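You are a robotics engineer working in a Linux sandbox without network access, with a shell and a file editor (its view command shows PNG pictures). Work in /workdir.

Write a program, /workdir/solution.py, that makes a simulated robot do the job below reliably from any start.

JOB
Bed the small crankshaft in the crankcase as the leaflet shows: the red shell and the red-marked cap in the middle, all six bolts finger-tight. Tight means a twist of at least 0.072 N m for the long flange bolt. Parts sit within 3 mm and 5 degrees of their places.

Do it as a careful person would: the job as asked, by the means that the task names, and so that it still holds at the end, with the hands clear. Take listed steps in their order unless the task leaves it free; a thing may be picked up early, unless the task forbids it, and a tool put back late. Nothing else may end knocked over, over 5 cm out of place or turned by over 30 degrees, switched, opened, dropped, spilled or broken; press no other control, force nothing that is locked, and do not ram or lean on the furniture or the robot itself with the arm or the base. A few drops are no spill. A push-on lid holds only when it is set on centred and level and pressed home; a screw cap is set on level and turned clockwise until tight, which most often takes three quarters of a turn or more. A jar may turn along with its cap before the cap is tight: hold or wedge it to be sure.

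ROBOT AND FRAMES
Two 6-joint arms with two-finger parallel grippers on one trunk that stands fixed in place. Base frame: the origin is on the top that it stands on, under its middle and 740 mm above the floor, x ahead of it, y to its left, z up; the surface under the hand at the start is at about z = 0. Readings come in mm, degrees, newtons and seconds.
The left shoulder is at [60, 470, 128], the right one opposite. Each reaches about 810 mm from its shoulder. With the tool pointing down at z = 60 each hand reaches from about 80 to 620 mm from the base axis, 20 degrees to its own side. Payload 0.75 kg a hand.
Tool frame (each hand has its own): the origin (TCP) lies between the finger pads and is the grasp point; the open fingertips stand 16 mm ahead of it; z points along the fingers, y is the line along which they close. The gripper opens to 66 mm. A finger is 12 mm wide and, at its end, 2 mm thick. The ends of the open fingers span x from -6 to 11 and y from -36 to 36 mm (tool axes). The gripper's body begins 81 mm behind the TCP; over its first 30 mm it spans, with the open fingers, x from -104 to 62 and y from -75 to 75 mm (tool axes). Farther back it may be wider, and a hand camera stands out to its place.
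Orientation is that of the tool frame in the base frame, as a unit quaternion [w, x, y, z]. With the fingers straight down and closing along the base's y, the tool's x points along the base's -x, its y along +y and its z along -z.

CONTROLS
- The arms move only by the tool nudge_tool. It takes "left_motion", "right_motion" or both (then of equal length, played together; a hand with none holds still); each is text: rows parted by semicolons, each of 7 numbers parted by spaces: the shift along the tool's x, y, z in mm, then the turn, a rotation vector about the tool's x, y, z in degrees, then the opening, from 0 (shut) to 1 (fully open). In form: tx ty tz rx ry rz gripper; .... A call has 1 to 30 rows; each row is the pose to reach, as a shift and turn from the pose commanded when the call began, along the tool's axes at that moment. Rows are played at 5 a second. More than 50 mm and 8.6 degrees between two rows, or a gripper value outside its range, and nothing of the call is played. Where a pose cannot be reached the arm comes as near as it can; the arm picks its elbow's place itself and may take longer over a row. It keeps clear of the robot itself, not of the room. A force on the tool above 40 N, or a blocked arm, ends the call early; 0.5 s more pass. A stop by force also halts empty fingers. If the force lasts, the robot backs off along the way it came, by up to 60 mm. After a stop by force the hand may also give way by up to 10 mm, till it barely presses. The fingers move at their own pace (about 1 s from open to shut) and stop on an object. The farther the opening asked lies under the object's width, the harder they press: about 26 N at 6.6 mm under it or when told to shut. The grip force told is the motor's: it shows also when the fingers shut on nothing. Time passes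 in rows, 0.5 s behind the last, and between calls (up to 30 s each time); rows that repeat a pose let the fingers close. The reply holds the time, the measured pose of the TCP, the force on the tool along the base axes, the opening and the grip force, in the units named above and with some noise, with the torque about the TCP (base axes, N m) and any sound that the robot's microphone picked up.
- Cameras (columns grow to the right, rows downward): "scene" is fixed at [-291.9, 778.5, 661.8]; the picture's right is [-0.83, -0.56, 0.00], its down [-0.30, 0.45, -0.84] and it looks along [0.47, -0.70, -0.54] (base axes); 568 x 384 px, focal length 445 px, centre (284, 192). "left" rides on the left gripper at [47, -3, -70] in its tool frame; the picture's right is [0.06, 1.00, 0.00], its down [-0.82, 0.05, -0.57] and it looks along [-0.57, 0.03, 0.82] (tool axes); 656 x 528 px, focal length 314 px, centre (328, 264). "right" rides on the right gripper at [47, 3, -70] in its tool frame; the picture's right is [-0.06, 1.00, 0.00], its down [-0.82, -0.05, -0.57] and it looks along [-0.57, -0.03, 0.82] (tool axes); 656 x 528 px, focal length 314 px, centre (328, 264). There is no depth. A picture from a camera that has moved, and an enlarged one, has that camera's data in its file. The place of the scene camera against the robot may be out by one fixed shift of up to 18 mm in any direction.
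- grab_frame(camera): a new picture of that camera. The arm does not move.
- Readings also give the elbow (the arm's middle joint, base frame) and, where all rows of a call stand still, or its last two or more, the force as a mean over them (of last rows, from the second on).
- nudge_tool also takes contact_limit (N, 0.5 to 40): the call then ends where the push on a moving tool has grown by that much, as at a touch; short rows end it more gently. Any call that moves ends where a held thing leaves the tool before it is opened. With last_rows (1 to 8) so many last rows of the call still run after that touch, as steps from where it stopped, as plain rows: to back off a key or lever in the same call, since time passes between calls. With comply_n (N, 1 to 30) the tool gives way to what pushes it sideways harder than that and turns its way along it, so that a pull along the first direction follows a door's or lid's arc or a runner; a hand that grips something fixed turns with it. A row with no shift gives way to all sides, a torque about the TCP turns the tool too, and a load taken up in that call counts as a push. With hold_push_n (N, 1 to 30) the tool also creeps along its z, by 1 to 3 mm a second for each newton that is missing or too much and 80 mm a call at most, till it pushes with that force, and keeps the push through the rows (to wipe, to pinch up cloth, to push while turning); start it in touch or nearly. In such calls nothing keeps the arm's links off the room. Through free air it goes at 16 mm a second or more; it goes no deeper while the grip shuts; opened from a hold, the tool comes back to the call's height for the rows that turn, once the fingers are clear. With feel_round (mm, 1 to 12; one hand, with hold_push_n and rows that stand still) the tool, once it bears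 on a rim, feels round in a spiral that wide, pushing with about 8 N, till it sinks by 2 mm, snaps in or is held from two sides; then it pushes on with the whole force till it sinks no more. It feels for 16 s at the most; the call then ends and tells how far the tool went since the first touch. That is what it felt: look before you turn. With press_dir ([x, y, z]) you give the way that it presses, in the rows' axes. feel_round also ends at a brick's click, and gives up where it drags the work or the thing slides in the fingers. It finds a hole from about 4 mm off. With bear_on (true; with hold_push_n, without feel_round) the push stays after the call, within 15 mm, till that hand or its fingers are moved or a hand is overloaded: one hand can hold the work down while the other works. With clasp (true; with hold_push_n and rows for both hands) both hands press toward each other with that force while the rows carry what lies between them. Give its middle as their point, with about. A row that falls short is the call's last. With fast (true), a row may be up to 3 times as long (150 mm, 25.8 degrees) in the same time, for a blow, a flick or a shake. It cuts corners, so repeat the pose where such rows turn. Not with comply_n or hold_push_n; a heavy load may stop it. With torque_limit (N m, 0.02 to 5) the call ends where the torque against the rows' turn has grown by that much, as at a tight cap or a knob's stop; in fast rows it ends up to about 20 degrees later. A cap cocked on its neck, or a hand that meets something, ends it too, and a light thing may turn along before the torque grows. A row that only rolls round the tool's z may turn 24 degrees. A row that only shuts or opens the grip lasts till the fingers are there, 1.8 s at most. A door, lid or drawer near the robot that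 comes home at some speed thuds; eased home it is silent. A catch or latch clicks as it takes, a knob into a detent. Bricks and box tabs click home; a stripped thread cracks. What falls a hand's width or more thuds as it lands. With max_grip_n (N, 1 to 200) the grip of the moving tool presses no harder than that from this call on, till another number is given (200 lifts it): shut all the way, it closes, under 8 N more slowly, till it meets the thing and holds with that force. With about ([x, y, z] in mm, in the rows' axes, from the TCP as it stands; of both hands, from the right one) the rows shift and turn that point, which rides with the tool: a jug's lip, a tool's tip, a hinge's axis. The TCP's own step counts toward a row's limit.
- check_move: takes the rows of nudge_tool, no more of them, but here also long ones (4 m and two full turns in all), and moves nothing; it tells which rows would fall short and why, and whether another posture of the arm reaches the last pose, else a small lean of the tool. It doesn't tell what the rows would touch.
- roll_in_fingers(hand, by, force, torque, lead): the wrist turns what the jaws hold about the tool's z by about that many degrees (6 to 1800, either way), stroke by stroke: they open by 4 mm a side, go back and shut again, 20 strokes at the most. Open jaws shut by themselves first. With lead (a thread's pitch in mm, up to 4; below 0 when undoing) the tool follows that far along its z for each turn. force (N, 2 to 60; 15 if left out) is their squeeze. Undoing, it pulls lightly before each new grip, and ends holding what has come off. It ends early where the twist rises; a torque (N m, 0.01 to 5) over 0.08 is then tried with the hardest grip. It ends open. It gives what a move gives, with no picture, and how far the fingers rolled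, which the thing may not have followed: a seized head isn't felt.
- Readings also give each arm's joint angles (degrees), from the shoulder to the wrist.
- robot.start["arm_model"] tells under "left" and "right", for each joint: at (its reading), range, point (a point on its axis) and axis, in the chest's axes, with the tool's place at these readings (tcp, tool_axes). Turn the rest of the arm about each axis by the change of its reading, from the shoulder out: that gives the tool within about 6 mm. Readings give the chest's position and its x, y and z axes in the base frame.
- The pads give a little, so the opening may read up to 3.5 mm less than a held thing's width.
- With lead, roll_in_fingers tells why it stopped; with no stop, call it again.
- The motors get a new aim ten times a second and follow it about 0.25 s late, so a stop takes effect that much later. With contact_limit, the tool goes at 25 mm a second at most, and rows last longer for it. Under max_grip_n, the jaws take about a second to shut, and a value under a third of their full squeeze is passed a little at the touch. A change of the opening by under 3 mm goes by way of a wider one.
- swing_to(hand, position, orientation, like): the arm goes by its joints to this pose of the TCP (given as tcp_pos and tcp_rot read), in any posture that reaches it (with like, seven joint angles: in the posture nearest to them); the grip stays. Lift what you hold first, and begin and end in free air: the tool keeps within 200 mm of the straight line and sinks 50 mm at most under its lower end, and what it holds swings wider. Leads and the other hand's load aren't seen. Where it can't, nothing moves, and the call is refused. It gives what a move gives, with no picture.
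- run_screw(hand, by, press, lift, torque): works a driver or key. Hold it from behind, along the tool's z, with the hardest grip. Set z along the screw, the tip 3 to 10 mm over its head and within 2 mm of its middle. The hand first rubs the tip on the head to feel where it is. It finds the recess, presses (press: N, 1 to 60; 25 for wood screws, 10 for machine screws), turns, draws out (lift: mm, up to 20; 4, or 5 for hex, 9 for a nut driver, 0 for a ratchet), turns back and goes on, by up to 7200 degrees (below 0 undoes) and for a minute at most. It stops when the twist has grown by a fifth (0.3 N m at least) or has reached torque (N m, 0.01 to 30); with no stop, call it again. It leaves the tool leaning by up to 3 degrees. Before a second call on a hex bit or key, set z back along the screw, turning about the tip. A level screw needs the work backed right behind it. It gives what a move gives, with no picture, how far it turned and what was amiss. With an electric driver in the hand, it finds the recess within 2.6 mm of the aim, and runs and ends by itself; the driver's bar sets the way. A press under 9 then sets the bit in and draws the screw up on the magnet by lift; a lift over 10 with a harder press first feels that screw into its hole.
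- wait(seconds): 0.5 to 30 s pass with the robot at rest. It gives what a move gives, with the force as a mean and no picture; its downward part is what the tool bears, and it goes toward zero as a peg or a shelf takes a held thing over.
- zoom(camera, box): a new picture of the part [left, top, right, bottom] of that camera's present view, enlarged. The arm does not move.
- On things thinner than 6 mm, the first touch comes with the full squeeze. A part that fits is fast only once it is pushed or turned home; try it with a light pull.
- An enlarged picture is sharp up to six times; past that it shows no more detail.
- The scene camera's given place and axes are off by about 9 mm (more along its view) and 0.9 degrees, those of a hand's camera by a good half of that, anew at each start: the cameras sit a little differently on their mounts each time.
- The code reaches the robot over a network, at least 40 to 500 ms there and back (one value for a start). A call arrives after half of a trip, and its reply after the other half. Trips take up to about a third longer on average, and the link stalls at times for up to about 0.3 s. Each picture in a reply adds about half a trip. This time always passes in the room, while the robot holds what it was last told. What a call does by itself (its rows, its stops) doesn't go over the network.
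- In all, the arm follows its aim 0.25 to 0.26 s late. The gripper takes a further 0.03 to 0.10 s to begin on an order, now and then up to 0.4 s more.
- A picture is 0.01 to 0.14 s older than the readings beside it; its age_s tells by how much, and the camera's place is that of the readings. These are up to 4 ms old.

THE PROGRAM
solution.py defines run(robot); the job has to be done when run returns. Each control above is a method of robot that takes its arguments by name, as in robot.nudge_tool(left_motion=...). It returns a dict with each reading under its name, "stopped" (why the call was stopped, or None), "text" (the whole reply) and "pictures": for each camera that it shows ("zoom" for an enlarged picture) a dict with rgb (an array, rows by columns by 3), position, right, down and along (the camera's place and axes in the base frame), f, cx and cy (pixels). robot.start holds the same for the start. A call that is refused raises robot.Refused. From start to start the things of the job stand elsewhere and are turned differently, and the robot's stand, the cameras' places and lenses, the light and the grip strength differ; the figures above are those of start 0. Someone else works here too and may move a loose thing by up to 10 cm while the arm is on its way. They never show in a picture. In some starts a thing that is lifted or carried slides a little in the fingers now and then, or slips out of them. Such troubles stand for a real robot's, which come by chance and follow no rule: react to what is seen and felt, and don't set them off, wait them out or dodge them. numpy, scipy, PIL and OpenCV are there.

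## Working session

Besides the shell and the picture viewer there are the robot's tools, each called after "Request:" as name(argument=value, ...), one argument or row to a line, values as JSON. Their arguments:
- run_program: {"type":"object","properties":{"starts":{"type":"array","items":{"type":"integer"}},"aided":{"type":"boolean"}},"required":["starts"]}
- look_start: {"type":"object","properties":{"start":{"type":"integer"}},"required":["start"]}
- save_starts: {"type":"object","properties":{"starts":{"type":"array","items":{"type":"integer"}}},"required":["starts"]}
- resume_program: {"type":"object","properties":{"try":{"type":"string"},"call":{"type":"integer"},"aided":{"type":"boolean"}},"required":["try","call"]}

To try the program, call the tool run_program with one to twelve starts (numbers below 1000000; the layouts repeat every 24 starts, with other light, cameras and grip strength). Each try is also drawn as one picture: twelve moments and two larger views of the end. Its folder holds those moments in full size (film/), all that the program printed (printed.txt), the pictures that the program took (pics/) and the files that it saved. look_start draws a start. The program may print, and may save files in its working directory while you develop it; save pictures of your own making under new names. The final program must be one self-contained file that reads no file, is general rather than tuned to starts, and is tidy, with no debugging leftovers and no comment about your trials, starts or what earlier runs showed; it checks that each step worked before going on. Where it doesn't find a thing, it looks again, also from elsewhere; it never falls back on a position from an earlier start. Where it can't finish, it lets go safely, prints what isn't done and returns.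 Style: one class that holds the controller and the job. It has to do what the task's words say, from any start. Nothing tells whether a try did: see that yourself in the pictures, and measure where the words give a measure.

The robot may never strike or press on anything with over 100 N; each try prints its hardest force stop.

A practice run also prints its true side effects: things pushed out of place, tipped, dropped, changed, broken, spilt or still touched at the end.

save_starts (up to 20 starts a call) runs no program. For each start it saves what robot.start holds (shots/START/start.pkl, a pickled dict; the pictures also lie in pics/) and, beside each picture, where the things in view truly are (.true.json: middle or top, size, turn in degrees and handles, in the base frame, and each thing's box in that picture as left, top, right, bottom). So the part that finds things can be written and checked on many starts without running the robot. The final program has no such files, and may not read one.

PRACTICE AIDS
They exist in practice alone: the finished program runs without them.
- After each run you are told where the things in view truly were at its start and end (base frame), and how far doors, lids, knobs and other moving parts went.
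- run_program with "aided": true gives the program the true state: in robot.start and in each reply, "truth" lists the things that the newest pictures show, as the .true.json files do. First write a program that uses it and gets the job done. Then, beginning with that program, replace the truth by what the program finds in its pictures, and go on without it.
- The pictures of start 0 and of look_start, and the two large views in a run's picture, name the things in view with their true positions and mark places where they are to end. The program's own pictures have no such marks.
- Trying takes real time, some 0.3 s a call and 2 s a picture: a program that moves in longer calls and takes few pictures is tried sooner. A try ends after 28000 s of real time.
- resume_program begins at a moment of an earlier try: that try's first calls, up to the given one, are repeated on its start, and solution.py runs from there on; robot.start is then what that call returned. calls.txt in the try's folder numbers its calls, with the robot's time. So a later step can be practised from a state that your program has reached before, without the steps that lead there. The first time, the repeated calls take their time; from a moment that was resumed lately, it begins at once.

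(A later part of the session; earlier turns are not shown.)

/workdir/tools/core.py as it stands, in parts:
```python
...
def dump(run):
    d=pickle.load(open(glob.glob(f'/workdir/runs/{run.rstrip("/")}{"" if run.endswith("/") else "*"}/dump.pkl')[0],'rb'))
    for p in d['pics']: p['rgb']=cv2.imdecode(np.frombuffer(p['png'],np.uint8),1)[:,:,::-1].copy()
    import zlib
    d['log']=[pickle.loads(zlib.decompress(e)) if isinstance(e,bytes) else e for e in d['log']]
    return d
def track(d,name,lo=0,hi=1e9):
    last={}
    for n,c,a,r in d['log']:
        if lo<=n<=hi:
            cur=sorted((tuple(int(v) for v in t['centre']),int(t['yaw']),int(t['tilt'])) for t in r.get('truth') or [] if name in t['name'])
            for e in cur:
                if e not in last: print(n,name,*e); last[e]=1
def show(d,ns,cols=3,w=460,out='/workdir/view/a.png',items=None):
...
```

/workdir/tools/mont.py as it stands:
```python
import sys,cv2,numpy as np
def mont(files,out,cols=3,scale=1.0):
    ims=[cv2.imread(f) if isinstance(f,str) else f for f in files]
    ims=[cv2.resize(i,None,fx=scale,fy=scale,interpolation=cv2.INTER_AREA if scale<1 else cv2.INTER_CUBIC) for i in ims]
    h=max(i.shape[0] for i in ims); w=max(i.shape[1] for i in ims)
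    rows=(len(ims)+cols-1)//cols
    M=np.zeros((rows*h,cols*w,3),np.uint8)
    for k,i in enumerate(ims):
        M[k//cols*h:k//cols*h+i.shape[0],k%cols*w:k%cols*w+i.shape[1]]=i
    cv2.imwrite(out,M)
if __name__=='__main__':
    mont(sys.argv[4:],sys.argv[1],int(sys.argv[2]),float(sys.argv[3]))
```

View /workdir/view/a.png

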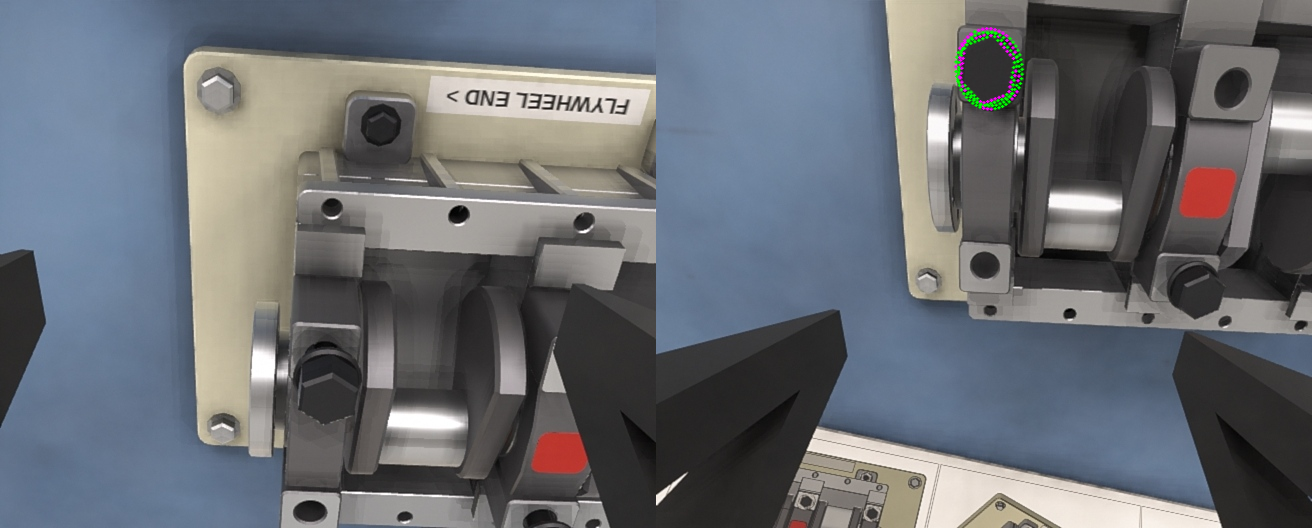

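```bash
cd /workdir
awk '$1>=283 && $1<=470' runs/039_start42/notes.txt | grep -v -E "settle True|MARK|let go" | cut -c1-120; cat > /tmp/v.py <<'EOF'
import sys; sys.path.insert(0,'/workdir/tools')
from core import *
d=dump('039_start42/'); track(d,'narrow main',280,470); show(d,[339,343,375,379,410,414])
EOF
python3 /tmp/v.py
```

```text
288 t526  standing narrow cap 0.85 [0.2 -1.4 -1.3 0.0 0.0 -0.0] at [124.0 -355.3 -0.8]
302 t555 DRAG True
302 t555 taken narrow cap False 65.8
302 t555 TAKE right narrow cap [168.7 -360.5 -0.4]
307 t564  standing narrow cap 0.24 [-13.2 -1.1 -0.3 -0.0 -0.0 -0.8] at [155.4 -360.1 -0.7]
309 t566 spot narrow cap 0.68 [138.2 -358.6 -0.9] -7
309 t566 taken narrow cap False 65.8
309 t566 TAKE right narrow cap [138.2 -358.6 -0.9]
313 t572  standing narrow cap 0.89 [1.2 0.7 -0.2 0.0 -0.0 -0.0] at [139.5 -358.0 -1.1]
327 t600 DRAG True
327 t600 taken narrow cap False 66.2
334 t612  examined [184.2 -363.8 10.0] 0.28 [166.0 -363.1 28.3] up [0.0 0.0 -1.0]
337 t620  guesses [[155, -362, 11], [124, -367, 38], [146, -366, 38]]
343 t633  examined [154.7 -361.7 10.7] 0.8 [154.9 -361.1 27.2] up [-0.0 -0.0 -1.0]
343 t633 FOUND narrow cap [154.9 -361.1 27.2] up [-0.0 -0.0 -1.0]
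346 t643  regrasps 4 spot [290.0 -460.0 0.0]
363 t673 DRAG True
370 t684  examined [199.4 -367.6 10.0] 0.32 [182.3 -367.2 28.5] up [-0.0 -0.0 -1.0]
373 t693  guesses [[170, -365, 11], [159, -366, 38], [141, -359, 38]]
379 t706  examined [170.2 -365.0 10.6] 0.79 [170.5 -364.3 27.1] up [-0.0 -0.0 -1.0]
379 t706 FOUND narrow cap [170.5 -364.3 27.1] up [-0.0 -0.0 -1.0]
382 t718  regrasps 4 spot [290.0 -460.0 0.0]
398 t746 DRAG True
405 t757  examined [214.8 -372.2 10.0] 0.29 [195.9 -369.7 28.6] up [-0.0 0.0 -1.0]
408 t766  guesses [[187, -369, 16], [176, -371, 38]]
414 t779  examined [187.4 -368.6 15.8] 0.72 [188.8 -367.9 -1.0] up [-0.0 -0.0 1.0]
414 t779 FOUND narrow cap [188.8 -367.9 -1.0] up [-0.0 -0.0 1.0]
414 t779 TAKE right narrow cap [188.8 -367.9 0.0]
418 t789  standing narrow cap 0.88 [0.5 0.2 -1.3 0.0 -0.0 0.1] at [188.2 -367.9 -1.3]
433 t819 DRAG True
433 t819 taken narrow cap False 65.9
433 t819 TAKE right narrow cap [231.9 -378.7 -0.7]
438 t828  standing narrow cap 0.26 [8.6 1.3 -1.1 0.0 -0.0 -3.0] at [223.3 -377.9 -1.8]
440 t830 spot narrow cap 0.69 [207.1 -373.7 -1.0] 163
440 t830 taken narrow cap False 65.9
440 t830 TAKE right narrow cap [207.1 -373.7 -1.0]
444 t835  standing narrow cap 0.84 [-0.7 -0.5 -0.5 0.0 -0.0 0.1] at [207.9 -373.5 -1.5]
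448 t840  standing narrow cap 0.91 [0.7 -0.4 -0.0 0.0 -0.0 0.0] at [207.4 -372.9 -0.8]
458 t858  grasp True 17.2
458 t858 taken narrow cap True 17.2
463 t868  held narrow cap 0.85 [0.8 0.0 0.0 -0.0 -0.1 0.2]
463 t868  case [0.1 0.2 -0.5 -0.2 0.0 -0.0]
280 narrow main (115, -356, 14) -97 0
280 narrow main (322, -266, 14) -119 0
296 narrow main (115, -356, 15) -97 3
297 narrow main (115, -356, 14) -97 1
298 narrow main (131, -359, 14) -98 0
321 narrow main (131, -359, 15) -98 1
323 narrow main (147, -362, 14) -99 0
359 narrow main (163, -365, 14) -100 0
392 narrow main (163, -365, 15) -100 1
394 narrow main (181, -369, 14) -104 0
427 narrow main (181, -368, 15) -104 1
429 narrow main (201, -374, 14) -107 0
458 narrow main (200, -375, 56) -107 0
459 narrow main (198, -375, 167) -107 0
460 narrow main (160, -86, 165) -90 0
461 narrow main (160, -86, 125) -90 0
462 narrow main (160, -84, 124) -90 0
464 narrow main (160, -86, 116) -90 0
465 narrow main (160, -87, 93) -90 0
466 narrow main (160, -86, 93) -90 0
469 narrow main (161, -85, 93) -90 0
```

View /workdir/view/a.png

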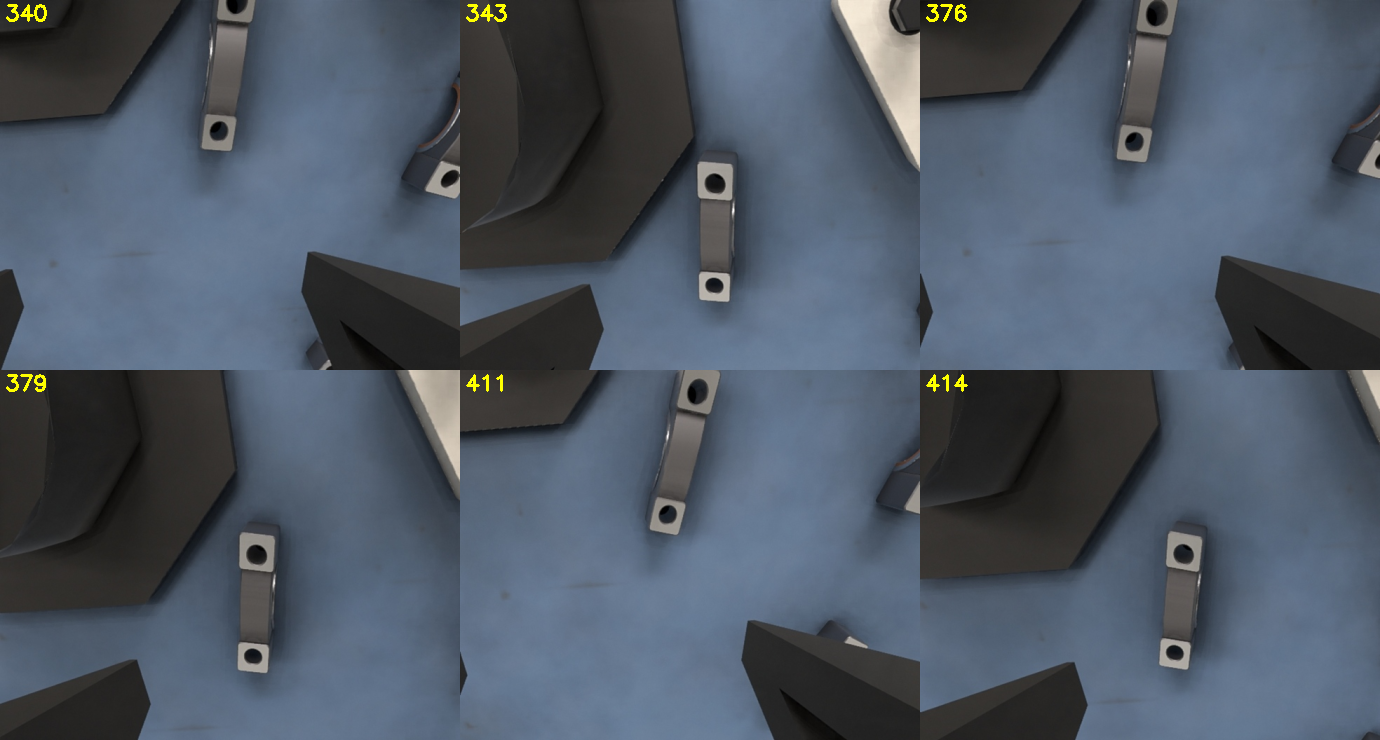

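```bash
cd /workdir && awk '($1>=975 && $1<=1012) || ($1>=1060 && $1<=1086)' runs/039_start45/notes.txt | cut -c1-120; echo;  awk '($1>=565 && $1<=600)' runs/039_start16/notes.txt | cut -c1-120; echo; awk '($1>=345 && $1<=378)' runs/039_start11/notes.txt | cut -c1-120; echo;  awk '$1>=555 && $1<=1005' runs/039_start4/notes.txt | grep -v -E "settle True|MARK|regrasps" | cut -c1-125
```

```text
975 t1530   settle False 30 [0.6 -2.9 7.8 -1.6 -0.3 0.2] z 142.29
1006 t1567   settle False 30 [-0.2 -0.9 6.0 -1.0 -0.1 0.0] z 126.29
1006 t1567  let go at [-27.7 67.3 32.3] gap 22.3 F [-0.8, 4.2, 0.8]
1010 t1573  grasp False 66.0
1010 t1573 taken bolt False 66.0
1012 t1574  case [0.1 0.3 0.5 -0.1 0.1 0.1]
1012 t1574 INSPECT bolt [-26.5 66.0 36.0] 0.64 [-0.0 -1.0 6.1 0.0 -0.0 -12.3]
1012 t1574 TAKE left bolt [132.1 47.4 114.0]
1080 t1655   settle False 30 [0.5 -0.3 6.0 -0.7 -0.2 0.2] z 134.05
1080 t1655  let go at [-30.8 69.5 40.1] gap 23.5 F [0.8, -1.3, 2.9]
1084 t1662  grasp False 65.8
1084 t1662 taken bolt False 65.8
1086 t1663  case [-0.2 0.1 0.3 -0.0 0.1 0.1]
1086 t1663 INSPECT bolt [-26.5 66.0 36.0] 0.71 [-0.2 0.2 0.1 0.0 0.0 -33.5]
1086 t1663 MARK install bolt
1086 t1663 TAKE right bolt [104.9 -188.7 44.6]

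592 t876   settle False 30 [0.6 1.5 7.3 1.4 -0.3 0.2] z 129.38
593 t878  let go at [1.4 68.2 29.7] gap 23.2 F [-1.3, -5.9, 15.3]
597 t885  grasp False 65.4
597 t885 taken narrow cap False 65.4
599 t886  case [-0.1 -0.1 0.3 -0.0 -0.1 0.0]
599 t886 INSPECT narrow cap [0.0 66.0 0.0] 0.75 [0.1 -0.2 0.0 -0.0 -0.1 -0.2]
599 t886 MARK install wide cap
599 t886 TAKE left wide cap [79.0 192.4 -1.4]

347 t669  standing narrow cap 0.74 [0.9 0.1 0.2 -0.0 0.0 0.2] at [39.2 293.2 0.5]
351 t674  standing narrow cap 0.76 [-0.3 -0.6 0.0 -0.0 -0.0 -0.2] at [39.0 292.5 0.3]
355 t682   settle True 2 [-0.4 0.6 0.1 0.1 -0.1 -0.2] z 55.78
360 t690   settle True 4 [-0.1 0.3 -0.3 -0.0 0.0 0.2] z 39.78
363 t696  grasp False 0.0
363 t696 taken narrow cap False 0.0
363 t696  let go at [102.6 -274.8 -5.5] gap 0.0 F [0.3, -0.5, -0.3]
364 t698 nudge_tool >> stopped in row 1 (left hand): the held thing left the tool; the commanded pose is now the measure
367 t704 MARK hunt
374 t714  examined [39.3 292.7 10.0] 0.72 [30.7 296.1 0.4] up [0.0 0.0 1.0]
374 t714 FOUND narrow cap [30.7 296.1 0.4] up [0.0 0.0 1.0]
374 t714 TAKE left narrow cap [30.7 296.1 0.0]
378 t727  standing narrow cap 0.74 [0.7 0.3 0.3 0.0 0.0 -0.3] at [31.3 296.7 0.3]

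560 t853  grasp True 11.7
560 t853 taken bolt True 11.7
562 t857 nudge_tool >> stopped in row 8 (right hand): the held thing left the tool; the commanded pose is now the measured on
562 t857  let go at [-37.5 -210.7 103.1] gap 0.0 F [0.8, 6.0, 2.5]
572 t870  examined [132.5 -229.3 10.0] 0.26 [124.1 -212.6 35.0] up [1.0 -0.0 0.1]
575 t877  guesses [[218, -196, 8], [42, -363, 9], [129, -225, 38], [140, -251, 39]]
581 t890  examined [217.5 -196.3 8.1] 0.83 [216.0 -181.6 9.4] up [1.0 -0.0 0.1]
581 t890 FOUND bolt [216.0 -181.6 9.4] up [1.0 0.0 0.1]
584 t896  standing bolt holder 0.78 [-0.7 -0.3 0.1 -0.1 -0.1 -0.1] at [104.5 -280.1 0.3]
589 t902 TRANSFER right lean 0 to [290.0 -460.0 8.2] up [1.0 0.0 0.1]
604 t929  grasp True 6.3
614 t952  let go at [121.5 -426.0 -67.9] gap 6.1 F [-6.4, 1.5, 5.4]
626 t974  examined [290.0 -445.1 6.6] 0.85 [293.7 -462.9 8.0] up [1.0 0.0 0.1]
626 t974 FOUND bolt [293.7 -462.9 8.0] up [1.0 -0.0 0.1]
629 t981  standing bolt holder 0.78 [0.3 0.0 0.3 -0.1 -0.1 0.0] at [104.2 -280.2 0.5]
642 t986 TRANSFER right lean 42 to [144.1 -312.7 44.2] up [0.0 0.0 1.0]
696 t1058   settle False 30 [0.8 0.3 0.4 0.2 0.1 -0.5] z 18.94
699 t1064  grasp True 8.8
705 t1078  standing bolt holder 0.76 [2.3 -1.0 0.3 0.0 0.0 0.2] at [101.8 -280.2 0.6]
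718 t1095   settle False 12 [-0.4 0.5 0.2 -0.1 0.2 -0.3] z 64.49
719 t1097  hole [0.0 0.0 0.0]
719 t1097  let go at [-34.2 -295.1 -23.8] gap 6.5 F [-0.7, -0.3, 9.0]
731 t1117  examined [141.7 -312.6 10.0] 0.85 [113.1 -297.5 37.9] up [1.0 -0.0 0.1]
731 t1117 FOUND bolt [113.1 -297.5 37.9] up [1.0 0.0 0.1]
734 t1124  standing bolt holder 0.79 [-0.3 -0.2 0.2 -0.1 -0.1 -0.0] at [104.4 -279.9 0.4]
739 t1130 TRANSFER right lean 0 to [290.0 -460.0 8.2] up [1.0 0.0 0.1]
778 t1185  grasp True 6.2
795 t1219  let go at [121.8 -426.2 -67.8] gap 6.2 F [-2.5, -0.6, 7.8]
807 t1241  examined [290.0 -445.1 6.6] 0.8 [295.2 -463.2 7.6] up [1.0 0.0 0.1]
807 t1241 FOUND bolt [295.2 -463.2 7.6] up [1.0 -0.0 0.1]
810 t1248  standing bolt holder 0.79 [-0.1 0.1 0.3 -0.1 -0.1 0.0] at [104.5 -280.0 0.5]
825 t1254 TRANSFER right lean 42 to [144.4 -312.4 44.2] up [0.0 0.0 1.0]
861 t1303   settle False 30 [1.2 0.6 0.8 0.2 -0.3 -0.3] z 34.37
892 t1340   settle False 30 [0.8 0.5 -0.1 0.0 0.0 -0.4] z 18.37
895 t1346  grasp True 8.3
896 t1348 nudge_tool >> stopped in row 9 (right hand): the held thing left the tool; the commanded pose is now the measured o
898 t1350  standing bolt holder 0.55 [2.1 0.1 -0.1 0.1 -0.0 0.1] at [102.6 -281.0 0.1]
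913 t1378   settle False 12 [-0.3 -0.5 0.0 -0.2 0.1 0.0] z 64.34
914 t1380  hole [0.0 0.0 0.0]
914 t1380  let go at [-25.8 -292.2 -28.5] gap 0.1 F [0.6, -1.4, -2.8]
926 t1400  examined [142.6 -313.3 10.0] 0.28 [159.6 -326.2 38.3] up [1.0 -0.0 0.1]
929 t1408  guesses [[296, -411, 7], [144, -240, 8], [164, -284, 9], [147, -270, 38]]
935 t1421  examined [295.9 -410.5 7.3] 0.85 [298.6 -426.1 8.0] up [1.0 -0.0 0.1]
935 t1421 FOUND bolt [298.6 -426.1 8.0] up [1.0 0.0 0.1]
938 t1427  standing bolt holder 0.8 [0.2 0.0 0.3 -0.1 -0.1 -0.0] at [104.3 -280.1 0.5]
953 t1433 TRANSFER right lean 42 to [144.2 -312.6 44.3] up [0.0 0.0 1.0]
971 t1465  grasp True 8.1
977 t1479  standing bolt holder 0.79 [2.5 -1.1 0.1 -0.0 0.1 0.2] at [101.6 -280.1 0.4]
990 t1495   settle False 12 [0.1 0.3 0.3 0.2 0.0 0.1] z 63.82
991 t1497  hole [0.0 0.0 0.0]
991 t1497  let go at [-26.9 -292.6 -27.7] gap 6.4 F [-0.2, -1.2, -3.1]
1003 t1517  examined [141.6 -312.5 10.0] 0.82 [144.2 -311.9 45.4] up [0.0 -0.0 1.0]
1003 t1517 FOUND bolt [144.2 -311.9 45.4] up [0.0 0.0 1.0]
1003 t1517 TAKE right bolt [144.2 -311.9 45.4]
```

```bash
cd /workdir && awk '($1>=225 && $1<=305)' runs/039_start11/notes.txt | cut -c1-120; cat > /tmp/v.py <<'EOF'
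import sys; sys.path.insert(0,'/workdir/tools')
from core import *
d=dump('039_start11/'); track(d,'copper',236,310)
for s in (3,13,35,45,42,4,11,16,21,12):
    d=dump(f'039_start{s}/'); hist={}
    for n,c,a,r in d['log']:
        for t in r.get('truth') or []:
            if ('bearing shell' in t['name'] or t['name']=='small crankshaft') and 55<t['centre'][2]<75 and abs(t['centre'][0]-150)<25:
                k=(t['name'][:3],round((t['centre'][1])/33)); h=hist.setdefault(k,[])
                if not h or h[-1][1]!=t['tilt']: h.append((n,t['tilt']))
    print(s,{k:' '.join(f'{n}:{t}' for n,t in v[-4:]) for k,v in hist.items()})
EOF
python3 /tmp/v.py
```

```text
237 t469   settle True 26 [0.1 -0.2 -0.6 0.0 0.2 0.0] z 81.47
241 t476  let go at [-0.1 66.1 -19.7] gap 18.2 F [3.0, 7.4, 3.0]
247 t486  case [0.1 0.5 0.5 0.1 -0.2 -0.1]
247 t486 INSPECT copper shell [0.0 66.0 0.0] 1.0 [0.2 -0.1 -0.0 0.0 7.0 0.1]
247 t486 LEVEL copper shell 7.03
250 t493   settle True 1 [0.0 0.5 -0.1 -0.0 0.1 -0.1] z 109.69
259 t508   settle False 8 [-0.2 0.3 -2.0 -0.1 -0.0 0.2] z 87.69
259 t508  let go at [-18.7 66.3 1.7] gap 0.3 F [-0.3, 0.3, 6.4]
265 t518  case [0.3 0.5 0.6 -0.1 -0.1 0.0]
265 t518 INSPECT copper shell [0.0 66.0 0.0] 0.92 [0.2 -0.1 -0.0 0.0 7.2 0.1]
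265 t518 LEVEL copper shell 7.17
269 t526   settle True 2 [0.0 -0.2 -0.2 -0.2 -0.1 0.1] z 109.69
278 t542   settle False 8 [-0.4 0.5 -1.9 0.1 -0.1 0.0] z 87.69
278 t542  let go at [-18.8 66.5 1.6] gap 0.0 F [-1.0, -2.8, 6.6]
284 t552  case [0.3 0.5 0.6 -0.1 -0.1 0.0]
284 t552 INSPECT copper shell [0.0 66.0 0.0] 0.91 [0.2 -0.1 -0.0 0.0 7.3 0.1]
284 t552 LEVEL copper shell 7.25
288 t560   settle True 2 [-0.2 0.5 -0.3 0.1 -0.1 -0.1] z 109.69
297 t576   settle False 8 [0.2 0.9 -2.0 0.0 -0.0 -0.1] z 87.69
297 t576  let go at [-18.3 66.9 1.7] gap 0.0 F [0.8, 2.1, 7.9]
303 t586  case [0.2 0.5 0.7 -0.1 -0.1 0.0]
303 t586 INSPECT copper shell [0.0 66.0 0.0] 0.93 [0.0 -0.1 0.0 0.0 3.9 0.1]
303 t586 MARK install crankshaft
303 t586 TAKE right crankshaft [53.3 -242.0 42.2]
236 copper (140, -48, 75) 90 2
236 copper (140, 86, 63) 90 1
237 copper (141, -46, 76) 90 3
238 copper (141, -46, 68) 90 2
239 copper (141, -46, 64) 90 4
251 copper (140, -46, 63) 90 0
3 {('red', 2): '113:0 114:1 258:0', ('cop', 0): '165:1 253:2 254:1 327:0', ('cop', 4): '206:1 211:0', ('sma', 3): '331:0 420:1 421:0 505:1'}
13 {('red', 2): '127:3 129:2 370:1 459:0', ('cop', 0): '160:2 168:1 293:0', ('cop', 4): '231:1 236:0', ('sma', 3): '294:0 338:1 459:2 466:3'}
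35 {('red', 1): '123:1 124:0 125:1 127:0', ('cop', 3): '179:1 289:0 290:1 292:0', ('cop', -1): '213:1 218:0', ('sma', 0): '297:0 338:3 456:4'}
45 {('red', -1): '113:1 114:0 115:1 116:0', ('cop', -3): '156:15 171:0 277:1 278:0', ('cop', 2): '208:2', ('cop', 1): '217:1 218:2 219:1 221:0', ('sma', 0): '274:1 275:0 279:1 282:0'}
42 {('red', -1): '109:0', ('cop', -3): '147:1 149:0 270:1 271:0', ('cop', 1): '261:4 270:2 276:1 469:0', ('sma', 0): '269:0 278:1'}
4 {('red', -1): '117:1 118:4 305:0', ('cop', -3): '187:1 192:0', ('cop', 1): '221:1 235:2 237:1 305:0', ('sma', 0): '305:0 459:1'}
11 {('red', 1): '107:1 108:2 110:1 335:0', ('cop', 3): '163:0 172:2 174:1 338:0', ('cop', -1): '239:4 251:0 335:1 337:0', ('sma', 0): '335:0 438:2'}
16 {('red', 1): '119:5 121:2 295:1 322:0', ('cop', -9): '161:1', ('cop', 3): '177:1 179:0 180:1 182:0', ('cop', -1): '295:1 296:2 319:1 320:0', ('sma', 0): '305:0 321:1'}
21 {('red', -1): '110:0 115:1 413:0', ('cop', -3): '154:1 155:2 156:1 407:0', ('cop', 1): '202:4 251:2 361:1 409:0', ('sma', 0): '251:0 361:1 427:2'}
12 {('red', -1): '108:0', ('cop', -3): '142:1 156:0', ('cop', 1): '196:1 207:0', ('sma', 0): '262:0 267:1 807:2'}
```

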